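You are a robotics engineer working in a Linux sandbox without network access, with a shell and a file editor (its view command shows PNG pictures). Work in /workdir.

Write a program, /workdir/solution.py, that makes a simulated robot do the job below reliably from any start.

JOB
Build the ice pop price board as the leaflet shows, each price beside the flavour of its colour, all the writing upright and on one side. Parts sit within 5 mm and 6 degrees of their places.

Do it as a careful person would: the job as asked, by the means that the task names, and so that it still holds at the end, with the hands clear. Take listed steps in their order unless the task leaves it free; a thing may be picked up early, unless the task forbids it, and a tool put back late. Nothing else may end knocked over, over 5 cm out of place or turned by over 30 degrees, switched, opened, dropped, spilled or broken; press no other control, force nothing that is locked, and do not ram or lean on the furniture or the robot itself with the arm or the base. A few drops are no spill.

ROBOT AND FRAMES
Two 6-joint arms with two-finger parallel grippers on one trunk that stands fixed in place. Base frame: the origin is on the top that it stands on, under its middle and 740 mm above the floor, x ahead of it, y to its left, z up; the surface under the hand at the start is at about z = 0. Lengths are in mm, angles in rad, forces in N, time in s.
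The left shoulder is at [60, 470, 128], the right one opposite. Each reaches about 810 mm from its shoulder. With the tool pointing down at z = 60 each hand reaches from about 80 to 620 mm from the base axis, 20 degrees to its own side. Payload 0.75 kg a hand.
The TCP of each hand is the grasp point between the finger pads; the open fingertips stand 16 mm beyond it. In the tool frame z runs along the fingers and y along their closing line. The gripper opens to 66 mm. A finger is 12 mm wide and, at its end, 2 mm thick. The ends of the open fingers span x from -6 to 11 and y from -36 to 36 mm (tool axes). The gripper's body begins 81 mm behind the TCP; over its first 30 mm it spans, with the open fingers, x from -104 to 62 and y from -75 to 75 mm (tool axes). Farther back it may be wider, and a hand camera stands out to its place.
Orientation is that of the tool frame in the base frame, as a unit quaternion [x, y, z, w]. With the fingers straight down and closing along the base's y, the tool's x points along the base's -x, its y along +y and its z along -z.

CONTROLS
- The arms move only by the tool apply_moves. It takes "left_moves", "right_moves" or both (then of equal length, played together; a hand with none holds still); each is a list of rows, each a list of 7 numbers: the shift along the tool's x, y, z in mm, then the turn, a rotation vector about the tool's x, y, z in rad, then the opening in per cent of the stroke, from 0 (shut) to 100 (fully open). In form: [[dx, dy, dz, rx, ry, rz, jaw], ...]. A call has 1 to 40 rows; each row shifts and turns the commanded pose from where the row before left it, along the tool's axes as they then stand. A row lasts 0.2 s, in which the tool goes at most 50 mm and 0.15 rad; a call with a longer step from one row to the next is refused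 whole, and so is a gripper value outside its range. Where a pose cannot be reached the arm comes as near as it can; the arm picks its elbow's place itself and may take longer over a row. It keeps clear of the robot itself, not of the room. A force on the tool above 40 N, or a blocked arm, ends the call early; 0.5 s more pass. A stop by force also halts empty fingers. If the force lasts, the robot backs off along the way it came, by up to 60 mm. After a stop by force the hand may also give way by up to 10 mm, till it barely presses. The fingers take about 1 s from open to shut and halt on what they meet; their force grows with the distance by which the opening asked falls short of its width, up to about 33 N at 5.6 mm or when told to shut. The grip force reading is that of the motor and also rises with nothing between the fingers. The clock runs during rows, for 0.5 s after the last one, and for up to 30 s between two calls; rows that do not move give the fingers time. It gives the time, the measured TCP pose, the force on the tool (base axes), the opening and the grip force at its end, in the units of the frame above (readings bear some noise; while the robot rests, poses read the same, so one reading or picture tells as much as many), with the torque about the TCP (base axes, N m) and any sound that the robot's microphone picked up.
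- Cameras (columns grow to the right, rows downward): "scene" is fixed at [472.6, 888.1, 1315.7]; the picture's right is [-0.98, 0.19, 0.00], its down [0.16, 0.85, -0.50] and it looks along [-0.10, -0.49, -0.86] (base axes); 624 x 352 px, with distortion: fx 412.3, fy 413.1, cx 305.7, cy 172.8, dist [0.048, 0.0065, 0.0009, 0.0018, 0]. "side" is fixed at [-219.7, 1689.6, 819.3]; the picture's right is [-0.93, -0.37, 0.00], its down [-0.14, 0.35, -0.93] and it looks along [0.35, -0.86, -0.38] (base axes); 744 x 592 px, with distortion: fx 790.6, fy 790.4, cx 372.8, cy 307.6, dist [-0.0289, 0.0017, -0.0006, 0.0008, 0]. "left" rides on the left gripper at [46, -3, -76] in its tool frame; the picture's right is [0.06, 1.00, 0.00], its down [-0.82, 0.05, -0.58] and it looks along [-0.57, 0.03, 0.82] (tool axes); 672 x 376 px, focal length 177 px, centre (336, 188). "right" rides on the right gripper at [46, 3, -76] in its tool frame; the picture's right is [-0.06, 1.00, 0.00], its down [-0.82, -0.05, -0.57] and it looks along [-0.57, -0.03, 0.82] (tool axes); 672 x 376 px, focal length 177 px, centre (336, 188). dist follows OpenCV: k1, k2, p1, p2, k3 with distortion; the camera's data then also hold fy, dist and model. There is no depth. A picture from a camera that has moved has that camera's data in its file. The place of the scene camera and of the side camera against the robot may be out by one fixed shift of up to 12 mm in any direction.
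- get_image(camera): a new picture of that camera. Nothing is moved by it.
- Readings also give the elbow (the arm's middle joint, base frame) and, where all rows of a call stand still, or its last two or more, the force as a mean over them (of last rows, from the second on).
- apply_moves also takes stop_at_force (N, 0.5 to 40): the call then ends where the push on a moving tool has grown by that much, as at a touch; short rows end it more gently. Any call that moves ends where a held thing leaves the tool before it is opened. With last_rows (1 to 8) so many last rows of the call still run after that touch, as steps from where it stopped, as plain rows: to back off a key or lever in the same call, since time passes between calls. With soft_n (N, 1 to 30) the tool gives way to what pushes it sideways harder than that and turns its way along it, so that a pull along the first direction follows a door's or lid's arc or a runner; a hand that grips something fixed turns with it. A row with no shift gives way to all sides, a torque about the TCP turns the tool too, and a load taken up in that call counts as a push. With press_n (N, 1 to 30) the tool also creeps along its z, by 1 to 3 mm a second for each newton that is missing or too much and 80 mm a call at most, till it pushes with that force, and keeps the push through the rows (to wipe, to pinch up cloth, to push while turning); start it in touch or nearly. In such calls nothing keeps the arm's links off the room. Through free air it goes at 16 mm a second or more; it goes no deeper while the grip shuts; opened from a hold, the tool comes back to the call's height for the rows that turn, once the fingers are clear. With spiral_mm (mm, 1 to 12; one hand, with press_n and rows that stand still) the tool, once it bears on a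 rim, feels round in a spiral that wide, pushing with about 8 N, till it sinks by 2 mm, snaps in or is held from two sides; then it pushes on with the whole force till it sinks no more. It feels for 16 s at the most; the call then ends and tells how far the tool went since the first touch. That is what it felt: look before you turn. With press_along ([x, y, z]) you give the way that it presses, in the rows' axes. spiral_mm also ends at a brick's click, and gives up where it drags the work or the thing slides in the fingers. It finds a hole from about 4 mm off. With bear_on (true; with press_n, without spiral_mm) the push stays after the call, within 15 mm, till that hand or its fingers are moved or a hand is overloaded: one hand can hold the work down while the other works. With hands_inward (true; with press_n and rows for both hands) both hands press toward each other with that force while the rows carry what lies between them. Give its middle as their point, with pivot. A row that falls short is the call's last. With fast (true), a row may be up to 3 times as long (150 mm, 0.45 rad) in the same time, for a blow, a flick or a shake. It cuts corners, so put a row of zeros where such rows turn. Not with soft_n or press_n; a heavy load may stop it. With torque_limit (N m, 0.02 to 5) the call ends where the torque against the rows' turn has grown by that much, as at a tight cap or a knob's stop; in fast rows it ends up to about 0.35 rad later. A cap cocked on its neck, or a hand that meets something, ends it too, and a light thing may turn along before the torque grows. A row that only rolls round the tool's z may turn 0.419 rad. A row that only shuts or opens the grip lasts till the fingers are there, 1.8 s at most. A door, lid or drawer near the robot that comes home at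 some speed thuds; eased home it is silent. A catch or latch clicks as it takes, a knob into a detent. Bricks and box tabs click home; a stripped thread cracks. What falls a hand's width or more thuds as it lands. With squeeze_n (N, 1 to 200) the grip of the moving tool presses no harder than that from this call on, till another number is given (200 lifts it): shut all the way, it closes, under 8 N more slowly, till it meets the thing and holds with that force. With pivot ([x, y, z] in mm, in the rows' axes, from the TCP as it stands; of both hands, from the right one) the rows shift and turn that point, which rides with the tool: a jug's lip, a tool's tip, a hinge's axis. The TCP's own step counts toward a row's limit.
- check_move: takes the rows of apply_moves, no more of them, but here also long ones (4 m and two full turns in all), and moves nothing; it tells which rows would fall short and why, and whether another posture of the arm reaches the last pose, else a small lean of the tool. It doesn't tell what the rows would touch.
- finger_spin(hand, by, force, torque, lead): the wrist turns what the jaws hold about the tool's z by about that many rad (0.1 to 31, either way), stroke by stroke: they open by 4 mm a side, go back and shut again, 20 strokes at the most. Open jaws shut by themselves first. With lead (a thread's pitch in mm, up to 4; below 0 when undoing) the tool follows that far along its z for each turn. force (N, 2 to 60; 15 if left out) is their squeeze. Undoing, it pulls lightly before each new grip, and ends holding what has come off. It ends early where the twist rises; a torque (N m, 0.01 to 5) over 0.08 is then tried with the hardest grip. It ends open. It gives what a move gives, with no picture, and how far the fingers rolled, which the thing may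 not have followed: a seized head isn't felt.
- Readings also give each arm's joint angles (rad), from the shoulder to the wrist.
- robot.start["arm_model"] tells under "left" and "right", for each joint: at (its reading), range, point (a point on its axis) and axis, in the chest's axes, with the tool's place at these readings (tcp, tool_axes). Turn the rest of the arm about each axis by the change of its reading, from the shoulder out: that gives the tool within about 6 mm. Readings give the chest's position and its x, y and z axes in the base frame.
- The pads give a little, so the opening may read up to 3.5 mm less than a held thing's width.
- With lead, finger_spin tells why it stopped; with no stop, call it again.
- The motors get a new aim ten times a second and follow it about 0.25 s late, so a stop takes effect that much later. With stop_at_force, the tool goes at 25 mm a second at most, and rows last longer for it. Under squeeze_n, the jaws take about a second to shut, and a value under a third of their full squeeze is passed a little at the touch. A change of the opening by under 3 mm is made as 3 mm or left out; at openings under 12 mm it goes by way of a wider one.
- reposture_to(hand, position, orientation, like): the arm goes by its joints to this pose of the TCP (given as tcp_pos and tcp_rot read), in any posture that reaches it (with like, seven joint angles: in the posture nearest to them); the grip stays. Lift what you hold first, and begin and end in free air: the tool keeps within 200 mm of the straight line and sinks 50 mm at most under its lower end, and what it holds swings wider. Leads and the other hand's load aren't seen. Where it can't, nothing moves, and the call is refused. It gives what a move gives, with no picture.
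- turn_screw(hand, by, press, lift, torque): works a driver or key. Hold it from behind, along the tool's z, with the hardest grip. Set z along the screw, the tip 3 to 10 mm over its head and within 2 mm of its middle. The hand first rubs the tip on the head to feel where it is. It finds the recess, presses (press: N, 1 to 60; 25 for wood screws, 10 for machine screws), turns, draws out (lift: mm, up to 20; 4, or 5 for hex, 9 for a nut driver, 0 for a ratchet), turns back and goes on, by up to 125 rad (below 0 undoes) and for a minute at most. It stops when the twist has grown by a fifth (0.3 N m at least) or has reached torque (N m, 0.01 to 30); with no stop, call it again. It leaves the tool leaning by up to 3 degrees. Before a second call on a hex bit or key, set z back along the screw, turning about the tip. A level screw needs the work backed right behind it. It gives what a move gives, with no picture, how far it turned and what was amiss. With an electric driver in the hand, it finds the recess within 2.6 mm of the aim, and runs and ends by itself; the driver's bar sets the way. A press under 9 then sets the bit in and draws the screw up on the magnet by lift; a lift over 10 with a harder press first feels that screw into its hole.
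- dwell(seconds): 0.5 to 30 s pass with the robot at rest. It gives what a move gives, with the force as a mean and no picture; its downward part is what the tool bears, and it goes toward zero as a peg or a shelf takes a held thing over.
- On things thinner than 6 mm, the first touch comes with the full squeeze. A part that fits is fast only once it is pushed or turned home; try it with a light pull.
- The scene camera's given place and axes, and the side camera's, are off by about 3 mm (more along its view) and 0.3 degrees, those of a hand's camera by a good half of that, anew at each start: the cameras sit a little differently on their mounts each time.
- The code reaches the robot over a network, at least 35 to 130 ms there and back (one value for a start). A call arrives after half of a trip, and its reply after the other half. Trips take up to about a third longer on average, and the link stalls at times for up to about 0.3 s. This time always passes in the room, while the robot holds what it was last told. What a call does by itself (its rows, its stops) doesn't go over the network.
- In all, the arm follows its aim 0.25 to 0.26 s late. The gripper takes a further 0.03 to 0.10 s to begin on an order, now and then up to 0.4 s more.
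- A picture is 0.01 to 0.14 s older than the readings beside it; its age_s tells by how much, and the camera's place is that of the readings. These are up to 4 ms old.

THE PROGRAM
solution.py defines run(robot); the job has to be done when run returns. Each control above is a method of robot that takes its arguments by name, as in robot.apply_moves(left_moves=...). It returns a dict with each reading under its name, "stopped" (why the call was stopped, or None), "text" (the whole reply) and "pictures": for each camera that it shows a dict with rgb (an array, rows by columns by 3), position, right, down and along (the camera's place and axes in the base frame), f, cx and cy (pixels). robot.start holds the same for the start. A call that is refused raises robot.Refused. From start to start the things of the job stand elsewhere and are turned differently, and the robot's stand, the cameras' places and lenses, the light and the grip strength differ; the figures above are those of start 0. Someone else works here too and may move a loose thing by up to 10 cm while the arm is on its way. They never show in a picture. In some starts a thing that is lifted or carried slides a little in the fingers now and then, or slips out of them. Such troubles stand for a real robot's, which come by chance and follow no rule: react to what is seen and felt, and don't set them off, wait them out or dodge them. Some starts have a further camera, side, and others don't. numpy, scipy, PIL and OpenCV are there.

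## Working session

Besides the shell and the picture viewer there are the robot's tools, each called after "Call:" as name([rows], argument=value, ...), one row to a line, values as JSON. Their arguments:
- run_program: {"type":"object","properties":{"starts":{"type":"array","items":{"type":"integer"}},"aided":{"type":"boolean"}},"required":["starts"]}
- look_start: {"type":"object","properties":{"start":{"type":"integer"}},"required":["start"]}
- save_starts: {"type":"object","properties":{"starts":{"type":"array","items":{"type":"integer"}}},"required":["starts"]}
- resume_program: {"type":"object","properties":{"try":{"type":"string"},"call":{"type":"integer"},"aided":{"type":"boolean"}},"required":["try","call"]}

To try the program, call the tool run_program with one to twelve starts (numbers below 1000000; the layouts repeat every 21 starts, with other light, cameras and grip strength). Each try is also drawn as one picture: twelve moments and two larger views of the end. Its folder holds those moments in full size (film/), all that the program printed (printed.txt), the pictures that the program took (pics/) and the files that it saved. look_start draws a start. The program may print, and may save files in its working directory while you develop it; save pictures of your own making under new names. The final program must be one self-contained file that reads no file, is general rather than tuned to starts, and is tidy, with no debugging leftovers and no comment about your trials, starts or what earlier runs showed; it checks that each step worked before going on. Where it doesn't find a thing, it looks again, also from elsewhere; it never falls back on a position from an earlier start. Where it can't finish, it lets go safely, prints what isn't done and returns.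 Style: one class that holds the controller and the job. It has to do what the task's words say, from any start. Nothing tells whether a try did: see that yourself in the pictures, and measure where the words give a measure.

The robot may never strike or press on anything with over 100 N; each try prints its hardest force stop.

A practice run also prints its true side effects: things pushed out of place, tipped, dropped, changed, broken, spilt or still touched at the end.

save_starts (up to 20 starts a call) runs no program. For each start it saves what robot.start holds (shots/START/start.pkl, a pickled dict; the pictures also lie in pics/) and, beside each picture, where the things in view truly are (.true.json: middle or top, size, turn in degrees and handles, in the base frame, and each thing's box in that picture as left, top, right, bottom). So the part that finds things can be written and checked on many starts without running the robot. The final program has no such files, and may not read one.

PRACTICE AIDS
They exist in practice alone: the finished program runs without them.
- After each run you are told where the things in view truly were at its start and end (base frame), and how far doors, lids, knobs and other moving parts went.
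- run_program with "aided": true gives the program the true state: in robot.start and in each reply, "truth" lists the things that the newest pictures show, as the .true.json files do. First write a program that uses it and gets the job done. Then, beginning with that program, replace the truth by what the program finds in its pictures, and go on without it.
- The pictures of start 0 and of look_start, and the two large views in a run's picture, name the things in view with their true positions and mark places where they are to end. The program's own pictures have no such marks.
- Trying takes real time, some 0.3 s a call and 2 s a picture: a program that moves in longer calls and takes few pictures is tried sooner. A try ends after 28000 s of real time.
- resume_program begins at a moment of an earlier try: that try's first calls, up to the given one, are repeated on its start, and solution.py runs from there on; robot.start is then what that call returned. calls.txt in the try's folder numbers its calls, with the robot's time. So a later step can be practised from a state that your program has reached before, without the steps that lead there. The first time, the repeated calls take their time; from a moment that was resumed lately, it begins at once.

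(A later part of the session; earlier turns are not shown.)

```bash
cd /workdir && cat src/4_motion.py && cat src/2_parts.py
```

```text
# ---------------------------------------------------------------- the job

HOME = (240, 390, 320, -30, 0)
# Poses of the left hand (the right one's are mirrored): x, y, z, then heading and lean in degrees.
SURVEY = ((300, 200, 300, 0, 0), (200, 200, 290, 0, 8), (340, 170, 310, 0, -24), (360, 260, 330, -10, -44),
          (300, 170, 300, -80, -20), (280, 190, 300, -90, 0), (280, 340, 310, -90, 0), (330, 420, 320, 0, -15),
          (270, 400, 290, 0, 8), (330, 400, 310, 60, -20), (190, 270, 290, -125, 0))
UNSURVEYED = np.array([solid((150, 800), 700, (0, 215)), solid((480, 800), 700, (0, 270))])

# What is kept clear of later, for the sake of low things that may have been moved or are no part of the job.
CLUTTER = np.array([solid((-80, 800), 750, (0, 40)), solid((630, 800), 750, (0, 80))])
APPROACH, LIFT, HANDOVER_WAY = 60.0, 100.0, 70.0
NO_PLAN = np.inf, None, None, None


def stand_pose(hand, x, y, z, heading, lean):
    side = 1 if hand == "left" else -1
    return frame((x, side * y, z), side * np.radians(heading) * Z) @ DOWN @ frame(turn=np.radians(lean) * Y)


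def read_tool(reply, hand):
    tool = link_poses(hand, np.delete(reply[hand + "_joint angles"], 2) * JOINT_SIGNS[hand])[2]
    tool[:3, 3] = reply[hand + "_tcp_pos"]
    return tool


def read_camera(picture):
    return from_twist(twist(from_axes(picture["right"], picture["down"], picture["along"], picture["position"])))


class PriceBoard:
    """Holds the robot and what is known about the table, and builds the board."""

    def __init__(self, robot):
        self.robot = robot
        self.random = np.random.default_rng(0)
        self.things, self.survey = [], []
        self.attempt, self.failures = None, []
        self.clutter = UNSURVEYED
        self.covariance = np.diag(np.tile(ARM_SIGMA, 2) ** 2)
        self.arms = {}
        for index, hand in enumerate(HANDS):
            picture = robot.start["pictures"][hand]
            tool = read_tool(robot.start, hand)
            self.arms[hand] = SimpleNamespace(
                q=joint_angles(hand, tool), aim=None, gap=STROKE, opening=STROKE, load=None, grasp=None, tint=None, slop_at=np.zeros(6),
                mount=inv(tool) @ read_camera(picture), lag=np.stack([np.zeros(6), FRICTION_LAG], 1),
                lag_covariance=np.tile(np.diag([0.006, 0.002]) ** 2, (6, 1, 1)),
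                errors=np.zeros(len(ARM_SIGMA)), slots=np.arange(len(ARM_SIGMA)) + index * len(ARM_SIGMA))
        self.foot = self.add_thing("foot", "foot", "dark wood")
        self.block = self.add_thing("post block", "block", "dark wood")
        self.leaflet = self.add_thing("leaflet", "leaflet", "white")
        self.posts = [self.add_thing(f"post {number}", "post", "light wood") for number in (1, 2, 3)]
        for post, x in zip(self.posts, BLOCK_SOCKETS):
            post.base, post.seat = self.block, frame((x, 0, BLOCK_TOP))
        self.slats = [self.add_thing(f"{colour} slat", "slat", colour) for colour in ROWS]
        self.tiles = [self.add_thing(f"{colour} tile", "tile", colour) for colour in ROWS]
        self.pieces = [piece for row in zip(self.slats, self.tiles) for piece in row]
        self.headboard = self.add_thing("headboard", "headboard", "blue")

    # ------------------------------------------------------------ where things are

    def tool(self, hand):
        return true_links(hand, self.arms[hand].q, self.arms[hand].errors)[2]

    def pose(self, thing):
        """The thing's pose on the table; that of a held thing is kept in the frame of the tool."""
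        return self.tool(thing.holder) @ thing.pose if thing.holder else thing.pose

    def joints(self, hand, tool):
        """Joint readings at which the tool truly has these poses."""
        errors = self.arms[hand].errors
        ideal = inv(base_error(hand, errors)) @ tool @ inv(from_twist(errors[TOOL] + errors[SLOP]))
        return joint_angles(hand, ideal) - errors[OFFSETS]

    def body(self, hand, q, gap=None):
        """The arm's solids at these joint angles: upper arm first, then forearm, then hand."""
        shapes = UPPER_ARM_SHAPE, FOREARM_SHAPE, hand_shape(self.arms[hand].gap if gap is None else gap)
        links = true_links(hand, q, self.arms[hand].errors)
        return np.concatenate([moved(link, shape) for link, shape in zip(links, shapes)], -3)

    def solids(self, without=()):
        """The solids of all things that are known to stand on the table."""
        shapes = [moved(thing.pose, BULK[thing.kind]) for thing in self.things
                  if thing.pose is not None and not thing.holder and not any(thing is other for other in without)]
        return np.concatenate([ROOM[:0]] + shapes)

    def obstacles(self, without=()):
        return np.concatenate([ROOM, ROBOT_STAND, self.solids(without)])

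    def unknown(self):
        """Room that may be taken by things whose place isn't known: each may have fallen and lie nearby, or have
        stayed on its feet."""
        rooms = list(self.clutter)
        for thing in self.things:
            if thing.pose is None and thing.guess is not None:
                rooms += list(moved(thing.guess, BULK[thing.kind]))
            if thing.pose is None and thing.last_pose is not None:
                corners = moved(thing.last_pose, marks(thing.kind))
                low, high = corners.min(0), corners.max(0)
                for margin, top in ((100, 90), (100 if thing.base else 50, FOOT_TOP + PIN_TOP)):
                    rooms.append(solid(*zip(low[:2] - margin, high[:2] + margin), (0, min(top, high[2] + 15))))
        return np.array(rooms)

    def loaded_body(self, hand, q):
        load, body = self.arms[hand].load, self.body(hand, q)
        if load is None:
            return body
        tool = true_links(hand, q, self.arms[hand].errors)[2]
        return np.concatenate([body, moved(tool @ load.pose, BULK[load.kind])], -3)

    def room(self, hand, q, *obstacles, gap=None):
        """Clearances of the arm (with its load, if no gap is given) at each row of joint angles: first from the robot
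        itself, less what the robot keeps by itself, then from each set of obstacles."""
        body = self.loaded_body(hand, q) if gap is None else self.body(hand, q, gap)
        upper = inv(true_links(hand, q, self.arms[hand].errors)[0])[:, None]
        folded = body[:, 4:] @ np.swapaxes(upper[..., :3, :3], -1, -2) + upper[..., None, :3, 3]
        own = np.minimum(separation(body[:, 1:], ROBOT_STAND, 50.0) - 15, separation(folded, UPPER_ARM_SHAPE))
        return np.array([own] + [separation(body[:, 1:], solids) for solids in obstacles])

    def free_hands(self):
        return [hand for hand in HANDS if self.arms[hand].load is None]

    def other_arm(self, hand):
        return self.loaded_body(OTHER[hand], self.arms[OTHER[hand]].q)

    # ------------------------------------------------------------ moving

    def read(self, reply):
        for hand, arm in self.arms.items():
            q = joint_angles(hand, read_tool(reply, hand))
            arm.lag_covariance[:, 0, 0] += effort(q - arm.q) * 0.0002 ** 2
            arm.q, arm.gap = q, reply[hand + "_finger_gap"]
            self.drift(hand, q)

    def synchronise(self, hand):
        """Makes the commanded pose, from which all rows count, equal to the measured one."""
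        arm = self.arms[hand]
        tool = link_poses(hand, arm.q)[2]
        try:
            self.read(self.robot.reposture_to(
                hand=hand, position=tool[:3, 3].tolist(), orientation=Rotation.from_matrix(tool[:3, :3]).as_quat().tolist(),
                like=np.insert(arm.q * JOINT_SIGNS[hand], 2, 0).tolist()))
        except self.robot.Refused:
            pass
        arm.aim = arm.q.copy()

    def play(self, hand, aims):
        """Commands these joint angles in turn, and tells whether the robot let the arm follow them all. Raises
        RuntimeError if the arm is stopped or loses its load."""
        arm = self.arms[hand]
        for first in range(0, len(aims), 40):
            batch = aims[first:first + 40]
            poses = link_poses(hand, np.vstack([arm.aim, batch]))[2]
            rows = [step + [min(100.0, 100 * arm.opening / STROKE)] for step in twist(inv(poses[:-1]) @ poses[1:]).tolist()]
            reply = self.robot.apply_moves(**{hand + "_moves": rows})
            self.read(reply)
            stopped, short = reply["stopped"] or "", "out of reach" in reply["text"]
            arm.aim = arm.q.copy() if stopped else batch[-1]
            if (stopped or short) and "measured one" not in stopped:
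                self.synchronise(hand)
            self.check_loads(stopped)
            if stopped:
                raise RuntimeError(stopped)
            if short:
                return False
        return True

    def follow(self, hand, path, slack=0.002, free=True):
        """Runs along a path of joint angles. A joint lags its aim by its sag plus, against the way that it goes,
        its friction: both are made up for, and learnt anew from each move through free air."""
        arm = self.arms[hand]
        mark, side, aims = arm.q, np.zeros(6), [arm.aim]
        for q in path:
            moving = abs(q - mark) > slack
            side = np.where(moving, np.sign(q - mark), side)
            mark = np.where(moving, q, mark)
            aim = q + arm.lag[:, 0] + side * arm.lag[:, 1]
            poses = link_poses(hand, np.array([aims[-1], aim]))[2]
            step = twist(inv(poses[0]) @ poses[1])
            count = int(max(norm(step[:3]) / 47, norm(step[3:]) / 0.14)) + 1
            aims += list(np.linspace(aims[-1], aim, count + 1)[1:])
        if not self.play(hand, np.array(aims[1:] + aims[-1:])):
            return False
        for joint in np.nonzero(side * free)[0]:
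            covariance, weights = arm.lag_covariance[joint], np.array([1, side[joint]])
            covariance[0, 0] += 0.001 ** 2
            gain = covariance @ weights / (weights @ covariance @ weights + 0.002 ** 2)
            arm.lag[joint] += gain * np.clip(arm.aim[joint] - arm.q[joint] - weights @ arm.lag[joint], -0.02, 0.02)
            covariance -= np.outer(gain, weights @ covariance)
        return True

    def miss(self, hand, tool):
        """About how far the fingers are from where they would be at this pose of the tool."""
        way = twist(inv(tool) @ self.tool(hand))
        return max(norm(way[:3]), 90 * norm(way[3:]))

    def settle(self, hand, tool, tolerance, tries, free=True):
        """Corrects the pose until the tool is this near to the given one, and tells how far off it stays."""
        for _ in range(tries):
            if self.miss(hand, tool) > tolerance:
                self.follow(hand, [self.joints(hand, tool)], slack=0.001, free=free)
        return self.miss(hand, tool)

    def glide(self, hand, tools, step=14.0, free=True):
        """Moves the tool along a straight line to this pose, or through these poses with a halt at each."""
        poses = [self.tool(hand)]
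        for tool in np.reshape(tools, (-1, 4, 4)):
            way = twist(inv(poses[-1]) @ tool)
            count = int(max(norm(way[:3]), 250 * norm(way[3:])) / step) + 1
            poses += list(poses[-1] @ from_twist(np.outer(np.arange(1, count + 1) / count, way))) + [tool]
        return self.follow(hand, self.joints(hand, np.array(poses[1:-1])), free=free)

    def set_opening(self, hand, opening):
        arm = self.arms[hand]
        if arm.opening != opening:
            arm.opening = opening
            self.play(hand, np.array([arm.aim] * 2))

    def route(self, hand, goal):
        """Corners of a path through free room to these joint angles, or None."""
        start = self.arms[hand].q
        ends = np.array([start, goal])
        unknown = self.unknown()
        unknown = unknown[self.room(hand, goal[None], *unknown[:, None])[1:, 0] > 0]
        obstacles, margins = (self.obstacles(), self.other_arm(hand), unknown), np.array([[22], [22], [34], [22]])
        end_room = self.room(hand, ends, *obstacles)[:, None]
        if end_room[..., 1].min() < 0 or spare(goal) < -0.03:
            return None

        def free(a, b):
            q = np.linspace(a, b, int(effort(b - a) / 25) + 2)
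            needed = np.minimum(margins, (end_room - 1 + 0.1 * effort(q[:, None] - ends)).min(2))
            return all((self.room(hand, q[i::3], *obstacles) >= needed[:, i::3]).all() for i in range(min(3, len(q))))

        # Two trees of free ways grow from the ends until they meet; each entry is the way to its last corner.
        trees, way = ([[start]], [[goal]]), [start, goal] if free(start, goal) else None
        for turn in range(0 if way else 1200):
            own, other = trees[turn % 2], trees[1 - turn % 2]
            aim = ends[turn % 2] + self.random.random() ** 2 * (ends[1 - turn % 2] - ends[turn % 2])
            aim += (self.random.normal(size=6) * (.3, .3, .3, .3, .3, .4) - (0, .5, 0, 0, 0, 0)) * min(0.6 + turn / 100, 2)
            aim = aim.clip(JOINT_LOW, JOINT_HIGH)
            branch = min(own, key=lambda branch: effort(branch[-1] - aim))
            corner = branch[-1] + (aim - branch[-1]) * min(1, self.random.uniform(40, 400) / effort(aim - branch[-1]))
            if free(branch[-1], corner):
                own.append(branch + [corner])
                nearest = min(other, key=lambda branch: effort(branch[-1] - corner))
                if free(corner, nearest[-1]):
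                    way = (own[-1] + nearest[::-1])[::1 - 2 * (turn % 2)]
                    break
        if way is None:
            return None
        for _ in range(12 if len(way) > 2 else 0):
            first, last = sorted(self.random.choice(len(way) - 1, 2, replace=False))
            cut = [way[index] + self.random.random() * (way[index + 1] - way[index]) for index in (first, last)]
            if free(*cut):
                way = way[:first + 1] + cut + way[last + 1:]
        corners, index = [], 0
        while index < len(way) - 1:
            index = next(later for later in range(len(way) - 1, index, -1) if later == index + 1 or free(way[index], way[later]))
            corners.append(way[index])
        return corners

    def run_route(self, hand, corners):
        path = [self.arms[hand].q]
        for corner in corners:
            start, step = path[-1], corner - path[-1]
            poses = link_poses(hand, np.linspace(start, corner, 9))[2]
            ways = twist(inv(poses[:-1]) @ poses[1:])
            count = int(8 * max(norm(ways[:, :3], axis=1).max() / 42, norm(ways[:, 3:], axis=1).max() / 0.13)) + 2
            speeds = np.minimum(np.minimum(np.arange(count), np.arange(count)[::-1]) + 1, 2)
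            path += list(start + np.outer(np.cumsum(speeds) / speeds.sum(), step))
        return self.follow(hand, path[1:])

    def go(self, hand, q):
        """Takes the arm to these joint angles round all obstacles, if there is a way."""
        for _ in range(2):
            corners = self.route(hand, q)
            if corners is None or self.run_route(hand, corners):
                return corners is not None
        return False

    def travel(self, hand, tool, keep_off=ROOM[:0]):
        """Takes the tool to this pose. The other arm makes way if it has to, or if it is near the given solids."""
        crowded = len(keep_off) and separation(keep_off[None], self.other_arm(hand))[0] < 34
        if crowded or not self.go(hand, self.joints(hand, tool)):
            self.park(OTHER[hand])
            if not self.go(hand, self.joints(hand, tool)):
                raise RuntimeError(f"no free way for the {hand} arm")

    def park(self, hand):
        home = self.joints(hand, stand_pose(hand, *HOME))
        if effort(home - self.arms[hand].q) > 30:
            self.go(hand, home)

    def park_all(self):
        for hand in HANDS + HANDS[:1]:
            self.park(hand)

# ---------------------------------------------------------------- the things

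# A part's frame has x along the board and z up; its writing faces -y. A post's origin is at its shoulder.
ROWS = ("green", "brown", "yellow", "pink", "white")
SOCKETS, BLOCK_SOCKETS = (-131.0, 45.0, 131.0), (-70.0, 0.0, 70.0)
FOOT_TOP, BLOCK_TOP, POST_TOP, PIN_TOP, TENON, ROW_HEIGHT = 40.0, 37.0, 162.0, 176.0, 30.0, 32.0

SHAPES = {
    "foot": np.array([solid(170, 60, (0, FOOT_TOP))]),
    "block": np.array([solid(100, 35, (0, BLOCK_TOP))]),
    "post": np.array([solid(13, (4.4 * side, 12 * side), (0, 157.5)) for side in (-1, 1)]
                     + [solid(13, (4.4 * side, 12 * side), (157.5, POST_TOP), None, (7.4 * side, 12 * side))
                        for side in (-1, 1)]
                     + [solid(5, 8, (0, 157.5)), solid(7, 9, (-27, 0)), solid(5, 7, (-TENON, -27), 7, 9)]),
    "slat": np.array([solid(74, 9, (0, ROW_HEIGHT)), solid(82, 3.3, (0, ROW_HEIGHT))]),
    "tile": np.array([solid(29, 9, (0, ROW_HEIGHT)), solid(37, 3.3, (0, ROW_HEIGHT))]),
    "headboard": np.array([solid(150, 15, (0, 22)), solid(122, 4, (22, 56)), solid(122, 4, (56, 78), 70)]),
    "leaflet": np.array([solid(210, (-96, -94), (0, 265), None, (38, 40))]),
}
# What takes up room as well, but has no sharp edges to be measured.
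ROUND_SHAPES = {"post": np.array([solid(4, 4, (157.5, PIN_TOP))]),
                "leaflet": np.array([solid(205, (-90, 96), (0, 200), 150, (10, 14))])}
BULK = {kind: np.concatenate([shape, ROUND_SHAPES.get(kind, shape[:0])]) for kind, shape in SHAPES.items()}
LINES = {kind: shape[:, EDGES].reshape(-1, 2, 3) for kind, shape in SHAPES.items()}
LINES["foot"] = np.concatenate([LINES["foot"]] + [solid(7.6, 9.8, (FOOT_TOP, 0))[[(0, 1), (1, 3), (3, 2), (2, 0)], :] + x * X
                                                  for x in SOCKETS])
MODEL_DOUBT = doubt_of(0.12, 0.001)
# Half length, depth, lowest and highest level of the middle of the writing.
WRITING_FIELD = {"slat": (24, 9, 7, 25), "tile": (21, 9, 7, 25), "headboard": (48, 4, 34, 66)}
TABLE_AREA = ((-80, -720), (790, 720))
STANDING_DOUBT = doubt_of((3, 3, 0.05), (0.001, 0.001, 0.05))
SOCKET_DOUBT = doubt_of(0.7, (0.015, 0.015, 0.03))
DROPPED_DOUBT = SOCKET_DOUBT + doubt_of((0.5, 0.5, 1.5), 0)
# How far above its place a part is first touched as it comes down, for those that the hand takes all the way.
ENTRY = {"post": TENON, "headboard": PIN_TOP - POST_TOP}
# The way of a slat or tile into its grooves: the height of its leading end above the pins' tips, its shift toward that
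# end, and the lift of its other end.
TILTED_ENTRY = ((25, -1.5, 10), (9, -1.5, 10), (5, -1.5, 10), (-19, -1.5, 10), (-19, 2.5, 10), (-20, 2.5, 0), (-30, 1, 0))
UPSIDE_DOWN, END_FOR_END = frame(ROW_HEIGHT * Z, np.pi * Y), frame(POST_TOP * Z, np.pi * Y)
QUARTER_TURN = frame(turn=np.pi / 2 * Z)

# The poses in which a thing may rest on the table, the one in which it stands there at first coming first.
RESTS = {kind: [np.eye(4)] for kind in SHAPES}
RESTS["slat"] = RESTS["tile"] = [np.eye(4), frame(9 * Z, -np.pi / 2 * X)]
RESTS["headboard"] = [np.eye(4), frame(15 * Z, -np.pi / 2 * X), frame(18.9 * Z, -np.radians(101) * X)]
RESTS["post"] = [frame(12.5 * Z, np.pi / 2 * Y), frame(TENON * Z)]

# Families of grasps. Each has a frame with y along the closing line and z toward the hand, the x and z in that frame
# at which the fingers meet, the tool's tilts about the closing line in degrees, and the part's width.
ROUND_X = [frame(16 * Z, side * np.pi / 2 * X) for side in range(4)]
GRIPS = {kind: [(ROUND_X[side], shifts, ((6, 13), (10.5,))[side % 2], range(-60, 61, 10), (18, 32)[side % 2]) for side in range(4)]
         for kind, shifts in (("slat", (0, -15, 15, -32, 32, -50, 50)), ("tile", (0, -11, 11, -19, 19)))}
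GRIPS["post"] = [(frame(turn=side * np.pi / 2 * Z), (0, 8), (138, 110, 65, 25), range(0, 151, 15), (24, 26)[side % 2])
                 for side in range(4)]
GRIPS["headboard"] = [(np.eye(4), (0, -25, 25, -50, 50), (50, 60), range(-72, 73, 12), 8)]
GRIPS["headboard"] += [(frame(11 * Z, side * np.pi / 2 * X), (0, -25, 25), (23, 24), range(-40, 41, 10), 22) for side in (-1, 1)]
# Less sure grasps, shallow or near an end, for a part that stands in a cramped place.
CRAMPED_GRIPS = {kind: [(ROUND_X[side], (0, -end / 2, end / 2, -end, end), ((13, 20), (10.5, 16))[side % 2], range(-80, 81, 8),
                         (18, 32)[side % 2]) for side in range(4)] for kind, end in (("slat", 68), ("tile", 26))}
CRAMPED_GRIPS["headboard"] = [(np.eye(4), (0, -30, 30, -55, 55), (68, 75), range(-72, 73, 12), 8)]
CRAMPED_GRIPS["headboard"] += [(side, (-50, 50, -75, 75), heights, range(-60, 61, 15), 22) for side, _, heights, _, _ in GRIPS["headboard"][1:]]
GRASP = np.dtype([("tool", float, (4, 4)), ("taking", float, (4, 4)), ("lean", float), ("width", float), ("opening", float),
                  ("cost", float)])


@cache
def grasps(kind, cramped=False):
    """The ways to hold a part. In its frame: the tool's pose as it holds it, and as it takes it, which may be leaning
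    so that the closing fingers tip the part."""
    options = list(grasps(kind)) if cramped else []
    for family, (side, shifts, heights, tilts, width) in enumerate((CRAMPED_GRIPS if cramped else GRIPS).get(kind, ())):
        leans = (0, -16, 16, -30, 30, -45, 45) if family == 0 and kind != "post" else (0,)
        for shift, height, tilt, lean, roll, wide in product(shifts, heights, tilts, leans, (0, np.pi), (True, False)):
            turn = frame(turn=np.radians(tilt) * Y) @ DOWN @ frame(turn=roll * Z)
            opening = width + ((52 if wide else 24) if lean else (16 if wide else 9))
            cost = (tilt / 28) ** 2 + abs(shift) / 30 + heights.index(height) + abs(lean) / 4 + (not wide) / 10 + 4 * cramped
            options.append((side @ frame((shift, 0, height)) @ turn, side @ frame((shift, 0, height), np.radians(lean) * X) @ turn,
                            lean, width, min(STROKE, opening), cost))
    return np.array(options, GRASP).view(np.recarray)


def priced(options, costs):
    """Those of the grasps that have a finite cost, with that cost, the cheapest first."""
    options = options.copy()
    options.cost = costs
    return options[np.argsort(costs)[:np.isfinite(costs).sum()]]


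def takeovers(kind):
    """The plain grasps in which a part can be taken anew and then stood up."""
    options = grasps(kind)
    return options[(options.lean == 0) & (options.opening > options.width + 10) & from_above(options)]


def cheapest(plans):
    return min(plans, key=lambda plan: plan[0])


def from_above(options):
    """Which of the grasps leave a part's underside free and hold it from its upper half."""
    return (abs(options.tool[:, 2, 1]) < 0.5) & (options.tool[:, 2, 2] < 0.2)


def has_fallen(thing):
    """Whether a thing that is sought may lie in any way."""
    return thing.last_pose is not None and thing.kind in GRIPS


def hangs_by_tips(thing):
    """Whether a slat or tile is held so near its edge that it may tumble when it is let go."""
    return bool(thing.holder) and thing.kind not in ENTRY and depth_outside(BULK[thing.kind], inv(thing.pose)[None, :3, 3])[0] > 8


def marks(kind):
    """The corners of the box round a thing."""
    low, high = SHAPES[kind].min((0, 1)), SHAPES[kind].max((0, 1))
    return solid(*zip(low + 1, high - 1))
```

```bash
cd /workdir && cat src/dev.py mk.py mkres.py ps.py ed.py; ls; ls runs 2>/dev/null | tail -20
```

```text
# ======== development logging
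import pickle, time, os, traceback
LOG = open('log.txt', 'w', buffering=1)
def f1(v, n=1): return ' '.join('%.*f' % (n, x) for x in np.ravel(v))
def tw(P): e = twist(P); return f1(e[:3]) + ' | ' + f1(np.degrees(e[3:]))
class Wrap:
    def __init__(s, r): s.r = r; s.start = r.start; s.Refused = r.Refused; s.n = 0; s.t = 0; s.last = r.start; s.truth = None
    def __getattr__(s, k):
        def call(**a):
            s.n += 1; o = getattr(s.r, k)(**a); s.t = o.get('time', s.t)
            if 'left_tcp_pos' in o: s.last = o
            if o.get('stopped') or o.get('heard'): LOG.write('   !! call %d %s %s\n' % (s.n, o.get('stopped'), o.get('heard')))
            for key in o:
                if 'reach' in key or 'short' in key: LOG.write('   !! call %d %s %s\n' % (s.n, key[:24], o[key]))
            if 'truth' in o: s.truth = o['truth']
            if k == 'get_image': s.rgb = o['pictures'][a['camera']]['rgb']
            return o
        return call
class Dev(PriceBoard):
    depth = 0; npic = 0; fits = None
    def log(s, *a): LOG.write('%5.0f c%d %s%s\n' % (s.robot.t, s.robot.n, ' ' * s.depth, ' '.join(map(str, a))))
    def picture(s, hand):
        v = super().picture(hand); s.npic += 1; v.n = s.npic; v.rgb = s.robot.rgb; return v
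    def match(s, view, thing, doubt=0):
        f = super().match(view, thing, doubt)
        if f is not None and s.fits is not None: s.fits.append((thing, f))
        return f
    def state(s):
        ix = lambda t: None if t is None else [x.name for x in s.things].index(t.name)
        return dict(cov=s.covariance.astype(np.float32), arms={h: {**vars(a), 'load': ix(a.load), 'errors': a.errors.copy()} for h, a in s.arms.items()},
                    things=[{**vars(t), 'base': ix(t.base), 'faces': dict(t.faces)} for t in s.things], posts=[ix(p) for p in s.posts])
    def observe(s, hand):
        s.fits = []; before = s.state(); v = super().observe(hand); fits, s.fits = s.fits, None
        im = cv2.resize(v.rgb, None, fx=2, fy=2, interpolation=cv2.INTER_CUBIC)
        for t, f in fits:
            for u, m, o in zip(f.edges.pixels, f.matched, f.edges.outline):
                cv2.circle(im, tuple(np.rint(((u + .5) * 2 - .5) * 16).astype(int)), 12, ((0, 255, 255) if f.good else (255, 160, 0)) if m else (255, 0, 0) if o else (128, 0, 255), -1, cv2.LINE_AA, 4)
        cv2.imwrite('o%03d.jpg' % v.n, im[..., ::-1], [1, 88])
        if KEEP: pickle.dump(dict(state=before, hand=hand, q=v.q, gap=v.gap, png=cv2.imencode('.png', v.rgb)[1], focal=v.focal, centre=v.centre), open('s%03d.pkl' % v.n, 'wb'))
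        short = lambda t: ''.join(w[0] for w in t.name.split()) if ' ' in t.name else t.name[:4]
        s.log('pic', v.n, hand, 'ok', sum(f.good for t, f in fits), 'bad', *['%s:%.2f/%.0f/%.0f' % (short(t), f.support, f.size, f.change @ np.linalg.solve(f.prior, f.change)) for t, f in fits if not f.good],
              *['HELD %.2f/%.0f d %s' % (f.support, f.size, tw(from_twist(f.change))) for t, f in fits if t.holder])
        return v
    def follow(s, hand, path, slack=0.002, free=True):
        a = s.arms[hand]; rec = dict(hand=hand, q0=a.q.copy(), aim0=a.aim.copy(), path=np.array(path), lag=a.lag.copy(), free=free, load=a.load and a.load.kind, slack=slack)
        ok = super().follow(hand, path, slack, free); MOVES.append({**rec, 'q': a.q.copy(), 'aim': a.aim.copy()})
        if len(path) < 12 or not free:
            T = true_links(hand, path[-1], s.arms[hand].errors)[2]; N = s.tool(hand); e = s.foot.pose[:3, :3].T @ (N[:3, 3] - T[:3, 3]) if s.foot.pose is not None else [0]
            s.log('  mv', hand[0], len(path), 'z %.0f miss' % N[2, 3], f1(e), '| %.1f' % np.degrees(norm(twist(inv(T) @ N)[3:])), 'F', f1(s.robot.last[hand + '_contact_force'], 0))
        return ok
    def check_grip(s, thing, observer=None):
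        super().check_grip(thing, observer); a = s.arms[thing.holder]
        s.log('grip', tw(inv(a.grasp.tool) @ inv(thing.pose)), 'gap %.1f' % a.gap, 'to goal', tw(inv(s.goal(thing, s.height(thing))) @ s.pose(thing)), 'h %.1f' % s.height(thing))
    def height(s, thing): return s.pose(thing)[2, 3] - s.goal(thing)[2, 3]
    def lag_behind(s, thing, pose):
        r = super().lag_behind(thing, pose); s.log('DIP', thing.name, '%.1f' % r); return r
    def is_seated(s, thing):
        thing.pose is None or s.log('SEAT', thing.name, tw(inv(s.foot.pose @ s.seat_of(thing)) @ thing.pose)); return super().is_seated(thing)
    def orient(s, thing):
        super().orient(thing); s.log('faces', thing.name, {k: (round(float(v[0]), 2), round(float(ink(v[1])), 3)) for k, v in thing.faces.items()}, thing.oriented, thing.writing and -1 in thing.faces and 'like %.2f %.2f ref %.2f' % (likeness(thing.faces[-1][1], thing.writing[1]), likeness(thing.faces[-1][1][::-1, ::-1], thing.writing[1]), thing.writing[0]))
    def recognise(s, views, thing, searched, area=TABLE_AREA):
        if KEEP: pickle.dump(dict(state=s.state(), thing=thing.name, area=area, views=[dict(hand=v.hand, q=v.q, gap=v.gap, png=cv2.imencode('.png', v.rgb)[1], focal=v.focal, centre=v.centre) for v in views], truth=s.robot.truth), open('r%03d.pkl' % s.npic, 'wb'))
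        ok = super().recognise(views, thing, searched, area)
        if ok:
            c = moved(thing.pose, (BULK[thing.kind].min((0, 1)) + BULK[thing.kind].max((0, 1))) / 2); s.log('FOUND', thing.name, f1(c), 'x', f1(thing.pose[:3, 0], 2), 'z', f1(thing.pose[:3, 2], 2))
            if s.robot.truth: s.log('TRUE', min((t for t in s.robot.truth if 'centre' in t), key=lambda t: norm(t['centre'] - c)))
        return ok
    def guesses(s, views, thing, area=TABLE_AREA):
        g = super().guesses(views, thing, area); s.log('guess', thing.name, *['%.2f%s(%s)' % (c, '~' * l, f1(moved(P, marks(thing.kind)).mean(0), 0)) for c, P, l in g[:3]]); return g
    def plan(s, thing):
        t0 = time.process_time(); p = super().plan(thing); s.log('plan %.1f' % p[0], p[1], p[3] and p[3].func.__name__, 'cpu %.0f' % (time.process_time() - t0)); return p
    def turn_frame(s, thing, turn):
        s.log('turn', thing.name, f1(np.diag(turn)[:3], 0)); super().turn_frame(thing, turn)
def traced(name):
    inner = getattr(Dev, name)
    def f(s, *a, **k):
        s.log(name.upper(), *[getattr(x, 'name', x if isinstance(x, str) else tw(x.tool) + ' lean %.0f open %.0f' % (x.lean, x.opening) if isinstance(x, np.record) else '') for x in a]); s.depth += 1
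        try: return inner(s, *a, **k)
        except RuntimeError as e: s.log('TROUBLE', e); raise
        finally: s.depth -= 1
    setattr(Dev, name, f)
for n in 'install pick insert set_down seek survey_table let_go withdraw hand_over push_home put_aside inspect recognise locate'.split(): traced(n)
KEEP = True; MOVES = []
def run(robot):
    b = Dev(Wrap(robot)); t0 = time.process_time()
    try: b.build()
    except Exception: print(traceback.format_exc()[-700:])
    pickle.dump(MOVES, open('moves.pkl', 'wb')); b.log('END cpu %.0f' % (time.process_time() - t0), 'pics', b.npic)
import glob,sys
def source(dev=True):
    src=''.join(open(f).read() for f in sorted(glob.glob('/workdir/src/[0-9]_*.py')))
    if dev:
        a="support=share @ matched / (share.sum() + 1e-9)";assert src.count(a)==1
        src=src.replace(a,a+", edges=edges, matched=matched")
    return src
if __name__=='__main__':
    dev='final' not in sys.argv
    src=source(dev)+(open('/workdir/src/dev.py').read() if dev else '')
    for f in sys.argv[1:]:
        if f.endswith('.py'): src+=open(f).read()
    compile(src,'s','exec');open('/workdir/solution.py','w').write(src);print(len(src.splitlines()),'lines')
"""mkres.py RUN N 'code' : solution.py that starts from the state saved before picture N"""
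import sys,pickle,base64,zlib,subprocess,glob
st=pickle.load(open(f'runs/{sys.argv[1]}/s%03d.pkl'%int(sys.argv[2]),'rb'))['state']
blob=base64.b64encode(zlib.compress(pickle.dumps(st))).decode()
open('/tmp/x_res.py','w').write('''
import base64, zlib
def run(robot):
    w = Wrap(robot); w.start = dict(robot.start); w.start['pictures'] = {h: robot.get_image(camera=h)['pictures'][h] for h in HANDS}
    b = Dev(w); st = pickle.loads(zlib.decompress(base64.b64decode("%s")))
    b.clutter = CLUTTER; b.covariance = st['cov'].astype(float) + 1e-9 * np.eye(len(st['cov']))
    T = lambda i: None if i is None else b.things[i]
    for t, x in zip(b.things, st['things']): vars(t).update(x); t.base = T(x['base'])
    for h, a in b.arms.items(): vars(a).update(st['arms'][h]); a.load = T(st['arms'][h]['load'])
    b.posts = [T(i) for i in st['posts']]; by = {t.name: t for t in b.things}
    try:
        %s
    except Exception: print(traceback.format_exc()[-900:])
'''%(blob,sys.argv[3].replace('\n','\n        ')))
subprocess.run(['python','mk.py','/tmp/x_res.py'])
import glob,re,sys
for d in sorted(sum((glob.glob('runs/%s_start*'%r) for r in sys.argv[1:]),[])):
    try: L=open(d+'/log.txt').read().split('\n')
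    except: continue
    cur=None;out=[]
    for l in L:
        m=re.search(r'INSERT (.*)',l)
        if m: cur=m.group(1).strip();n=0
        m=re.search(r'mv . (\d+) z \S+ miss (\S+) (\S+) (\S+) ',l)
        if m and cur and int(m.group(1))>=3 and float(m.group(4))>9: n+=1
        if 'LET_GO' in l and cur:
            if cur.startswith(('post','head')): out.append('%s:%d'%(cur[0],n))
            cur=None
    print(d[5:],*out)
def sub(f,a,b):
    f='/workdir/src/'+[n for n in __import__('os').listdir('/workdir/src') if n.startswith(str(f)+'_')][0]
    s=open(f).read();assert s.count(a)==1,(f,a,s.count(a));open(f,'w').write(s.replace(a,b))
def between(f,a,z,b):
    f='/workdir/src/'+[n for n in __import__('os').listdir('/workdir/src') if n.startswith(str(f)+'_')][0]
    s=open(f).read();assert s.count(a)==1,(f,a,s.count(a));i=s.index(a);j=s.index(z,i) if z else len(s);open(f,'w').write(s[:i]+b+s[j:])
a1.py
a2.py
a3.py
a4.py
a5.py
b1.py
b2.py
b3.py
b4.py
b5.py
b6.py
b7.py
c1.py
c2.py
c3.py
c4.py
c5.py
cs.pkl
cs.py
cs2.py
cu.py
devlib.py
e1.py
e2.py
e3.py
e4.py
e5.py
e6.py
e7.py
e8.py
ed.py
f1.py
f2.py
f3.py
fa.pkl
fa.py
faces.pkl
faces2.pkl
fb.py
ins.py
jm.py
lf.py
lg.sh
lib0.py
m1.py
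mc.py
mc1.pkl
mc2.pkl
mc2.py
mem.py
mk.py
mkres.py
mock.py
p1.py
pics
pl.py
plan.py
pr.py
pr2.py
ps.py
r1.py
r2.py
r3.py
rel.py
runs
seg.sh
sh.py
shots
sm.py
solution.py
src
src_009
src_012
src_017
src_021
start0
t1.py
t2.py
t3.py
t4.py
tools.py
v
vis0.py
xe.py
020_start59
021_start44
021_start47
021_start51
021_start52
021_start53
021_start55
021_start57
021_start59
022_start57
023_start57
024_start57
025_start58
025_start61
025_start63
025_start64
025_start65
025_start66
025_start67
025_start68
```

```bash
cd /workdir && grep -n "INSERT post 2" runs/025_start66/log.txt; awk '/INSERT post 2/{f=1} f{print; n++} n>95{exit}' runs/025_start66/log.txt | cut -c1-190; python ps.py 012 017 021 025
```

```text
131:  231 c126  INSERT post 2
  231 c126  INSERT post 2
  246 c130   pic 52 left ok 6 bad HELD 0.90/38 d 1.1 -0.5 3.9 | -0.2 0.0 -0.0
  246 c131   pic 53 right ok 6 bad HELD 0.79/71 d -0.3 -0.9 -0.9 | -0.5 -0.4 -0.4
  246 c131   grip -0.2 0.1 0.2 | 0.7 -0.3 -0.0 gap 23.0 to goal -0.8 -1.8 -0.0 | -1.1 -0.2 -0.7 h 63.1
  248 c132     mv r 2 z 218 miss 1.6 1.8 1.4 | 0.5 F 0 1 1
  248 c133   pic 54 left ok 6 bad HELD 0.96/45 d 0.0 -0.1 0.1 | -0.0 -0.1 0.0
  248 c134   pic 55 right ok 8 bad HELD 0.87/71 d 0.1 -0.1 -0.6 | -0.1 0.0 0.2
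  248 c134   grip 0.0 0.1 -0.1 | 0.7 -0.3 0.2 gap 23.0 to goal 1.9 0.4 0.0 | -0.2 -0.4 0.5 h 39.7
  249 c135     mv r 1 z 213 miss 0.4 0.5 0.0 | 0.2 F -0 -0 2
  251 c136     mv r 6 z 208 miss 6.9 -1.3 29.4 | 4.0 F 2 3 17
  251 c137   pic 56 left ok 6 bad HELD 0.95/40 d -11.2 -0.3 0.6 | -0.1 5.2 0.1
  251 c138   pic 57 right ok 7 bad p2:0.60/72/14 HELD 0.60/72 d 0.0 -0.0 0.7 | 0.2 0.2 -0.1
  251 c138   grip -1.2 0.1 -0.4 | 0.7 4.9 0.3 gap 23.0 to goal 4.9 -3.2 0.0 | -0.9 1.2 -0.5 h 29.6
  251 c138   DIP post 2 30.1
  253 c139     mv r 3 z 244 miss -0.3 0.3 0.7 | 0.3 F -1 -1 -2
  255 c140     mv r 3 z 212 miss 0.6 -1.0 -4.5 | 0.5 F 3 5 1
  255 c141   pic 58 left ok 6 bad HELD 0.97/44 d 1.1 0.7 0.2 | 0.1 -0.3 -0.1
  255 c142   pic 59 right ok 8 bad HELD 0.76/70 d -0.0 0.0 -0.3 | 0.3 -0.0 0.1
  255 c142   grip -1.4 -0.1 -0.4 | 0.5 4.6 0.1 gap 23.0 to goal 0.3 -0.1 0.0 | 0.3 0.2 0.2 h 34.5
  256 c143     mv r 1 z 211 miss 0.0 -1.4 -1.9 | 0.4 F 3 4 0
  257 c144     mv r 1 z 212 miss -0.2 -0.4 -1.0 | 0.1 F 2 4 -0
  258 c145     mv r 1 z 213 miss -0.4 0.8 0.6 | 0.2 F 1 -1 -2
  259 c146     mv r 1 z 214 miss 0.3 1.3 1.0 | 0.3 F -2 -1 -1
  260 c147     mv r 1 z 215 miss -0.5 -0.1 2.2 | 0.2 F -2 -2 -2
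  262 c148     mv r 6 z 206 miss 6.7 0.9 28.0 | 4.2 F 0 2 16
  262 c149   pic 60 left ok 6 bad HELD 0.61/41 d -11.6 -0.4 1.3 | -0.1 4.9 0.1
  262 c150   pic 61 right ok 7 bad HELD 0.78/34 d 0.1 0.1 0.8 | 0.4 0.4 -0.0
  262 c150   grip -3.0 -0.3 0.9 | 0.3 9.8 0.1 gap 23.0 to goal 4.4 0.2 0.0 | -0.3 1.1 -0.4 h 29.8
  262 c150   DIP post 2 30.1
  264 c151     mv r 3 z 240 miss 0.3 0.6 -1.5 | 0.4 F 0 -0 -4
  265 c152     mv r 2 z 213 miss 0.4 0.3 -1.5 | 0.3 F 3 4 0
  265 c153   pic 62 left ok 6 bad HELD 0.92/45 d -0.9 0.7 0.2 | 0.2 0.6 -0.1
  265 c154   pic 63 right ok 7 bad HELD 0.77/45 d -0.1 0.1 0.1 | 0.2 -0.0 -0.1
  265 c154   grip -3.4 -0.3 1.2 | 0.2 10.4 -0.1 gap 23.0 to goal -0.7 1.1 -0.0 | 0.3 0.7 -0.3 h 37.6
  266 c155     mv r 1 z 211 miss -0.3 0.2 0.1 | 0.4 F 3 4 -0
  268 c156     mv r 6 z 204 miss 5.7 -1.0 28.4 | 4.0 F 1 1 14
  268 c157   pic 64 left ok 6 bad HELD 0.80/43 d -12.5 -0.3 0.3 | -0.1 5.6 -0.0
  268 c158   pic 65 right ok 5 bad p2:0.55/69/12 HELD 0.55/69 d -0.0 1.1 0.4 | 0.6 0.2 0.0
  268 c158   grip -3.9 -0.3 0.6 | 0.2 16.0 -0.1 gap 23.0 to goal 2.1 -1.9 0.0 | -0.5 1.7 -0.8 h 28.5
  268 c158   DIP post 2 29.0
  270 c159     mv r 3 z 240 miss 0.1 0.5 -0.1 | 0.4 F -0 -1 -3
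  271 c160     mv r 2 z 215 miss -0.3 -1.4 0.4 | 0.3 F 3 4 1
  271 c161   pic 66 left ok 6 bad HELD 0.93/46 d 0.2 1.2 1.6 | 0.4 -0.0 -0.0
  271 c162   pic 67 right ok 6 bad HELD 0.78/69 d -0.1 1.2 0.1 | 0.6 0.1 0.1
  271 c162   grip -5.3 -0.3 2.1 | -0.5 16.0 -0.5 gap 23.0 to goal -0.0 1.3 -0.0 | 1.1 -0.0 -0.1 h 41.4
  273 c163     mv r 1 z 210 miss -0.6 -1.2 1.1 | 0.7 F 1 -0 0
  274 c164     mv r 1 z 210 miss -0.3 1.2 1.4 | 0.2 F -4 -3 -2
  275 c165     mv r 1 z 210 miss 0.3 0.7 1.0 | 0.3 F 1 3 6
  276 c166     mv r 1 z 210 miss -0.9 -0.3 0.9 | 0.1 F -3 -3 -2
  277 c167     mv r 1 z 210 miss 0.3 -0.6 1.3 | 0.4 F 0 -0 0
  278 c168     mv r 6 z 222 miss 6.5 0.2 48.1 | 5.3 F 1 3 38
  278 c169   pic 68 left ok 5 bad p1:0.48/17/1 HELD 0.79/52 d -0.0 -0.0 0.3 | 0.0 0.0 0.0
  278 c170   pic 69 right ok 4 bad HELD 0.86/68 d 0.3 0.6 -0.3 | 0.2 0.0 -0.0
  278 c170   grip -5.3 -0.3 1.8 | -0.6 16.1 -0.6 gap 23.0 to goal 17.8 -3.3 0.0 | -1.6 -4.9 -0.1 h 49.3
  278 c170   DIP post 2 50.7
  280 c171     mv r 3 z 256 miss 0.1 0.0 -2.5 | 0.5 F -0 1 -3
  280 c171   TROUBLE the post 2 doesn't go in
  280 c171  WITHDRAW
  280 c171  SEAT post 2 -69.1 427.8 55.1 | 108.1 -94.1 46.5
  280 c171  plan inf None None cpu 0
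  280 c171  WITHDRAW
  280 c171  SEAT post 2 -69.1 427.8 55.1 | 108.1 -94.1 46.5
  280 c171  plan inf None None cpu 0
  280 c171  WITHDRAW
  280 c171  SEAT post 2 -69.1 427.8 55.1 | 108.1 -94.1 46.5
  280 c171  plan inf None None cpu 0
  280 c171  WITHDRAW
  280 c171  SEAT post 2 -69.1 427.8 55.1 | 108.1 -94.1 46.5
  280 c171  plan inf None None cpu 0
  280 c171  WITHDRAW
  280 c171  SEAT post 2 -69.1 427.8 55.1 | 108.1 -94.1 46.5
  280 c171  plan inf None None cpu 0
  280 c171  WITHDRAW
  280 c171  SEAT post 2 -69.1 427.8 55.1 | 108.1 -94.1 46.5
  280 c171  plan inf None None cpu 0
  280 c171  WITHDRAW
  280 c171  SEAT post 2 -69.1 427.8 55.1 | 108.1 -94.1 46.5
  280 c171  plan inf None None cpu 0
  280 c171  TROUBLE the post 2 can't be put in its place
  280 c171 WITHDRAW
  280 c171 PUT_ASIDE post 2
  280 c171  SET_DOWN post 2 
  293 c174   pic 70 right ok 3 bad HELD 0.98/69 d -0.3 1.1 -0.7 | 0.5 0.2 0.3
  293 c174   grip -5.1 -0.3 1.2 | -1.1 16.3 -0.7 gap 23.0 to goal -415.7 -191.3 0.0 | 1.8 -1.1 -168.9 h 49.4
  295 c175     mv r 4 z 172 miss 0.5 0.0 -0.2 | 0.5 F 0 -0 1
  296 c176     mv r 1 z 164 miss -1.1 -0.3 1.1 | 0.3 F 0 0 4
  296 c176   LET_GO post 2  
  299 c178      mv r 5 z 223 miss 0.2 -0.9 -1.6 | 0.3 F -0 -1 -2
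  299 c178   LOCATE post 2
  304 c180    pic 71 right ok 5 bad
  311 c182 WITHDRAW
  311 c182 SEAT post 1 -0.6 0.1 1.1 | 0.3 -0.2 0.3
  311 c182 SEAT post 2 -418.9 -189.5 -10.3 | -0.0 -0.1 -169.4
  311 c182 SEAT post 3 -112.6 -151.5 -2.6 | 0.0 -0.1 6.4
  311 c182 SEAT green slat 310.7 231.5 -40.2 | 0.0 0.1 142.7
  311 c182 SEAT green tile -316.6 -118.4 -40.3 | -0.0 -0.0 -19.2
012_start13 p:0 p:0 p:0 h:0
012_start2 p:0 p:0 p:0
017_start31 p:0 p:0 p:0 h:0
017_start32 p:0 p:0 p:0 h:0
017_start35
017_start36 p:0 p:0 p:0 h:0
017_start38
017_start40 p:3 p:0 p:0 h:0
021_start44 p:0 p:0 p:0 h:0
021_start47 p:0 p:0 p:0 h:0
021_start51 p:0 p:0 p:0 h:0
021_start52 p:0 p:0 p:0 h:0
021_start53 p:0 p:0 p:0 h:0
021_start55 p:0 p:2 p:0 h:0
021_start57 p:3 p:0 p:0 h:0
021_start59 p:0 p:0 p:1 h:0
025_start58 p:1 p:0 p:0 h:0
025_start61 p:0 p:0 p:0 h:0
025_start63 p:0 p:0 p:0 h:0
025_start64 p:0 p:0 p:0 h:0
025_start65 p:0 p:0 p:0 h:0
025_start66 p:0 p:4
025_start67 p:1 p:0 p:0 h:0
025_start68 p:0 p:0 p:0 h:0
```

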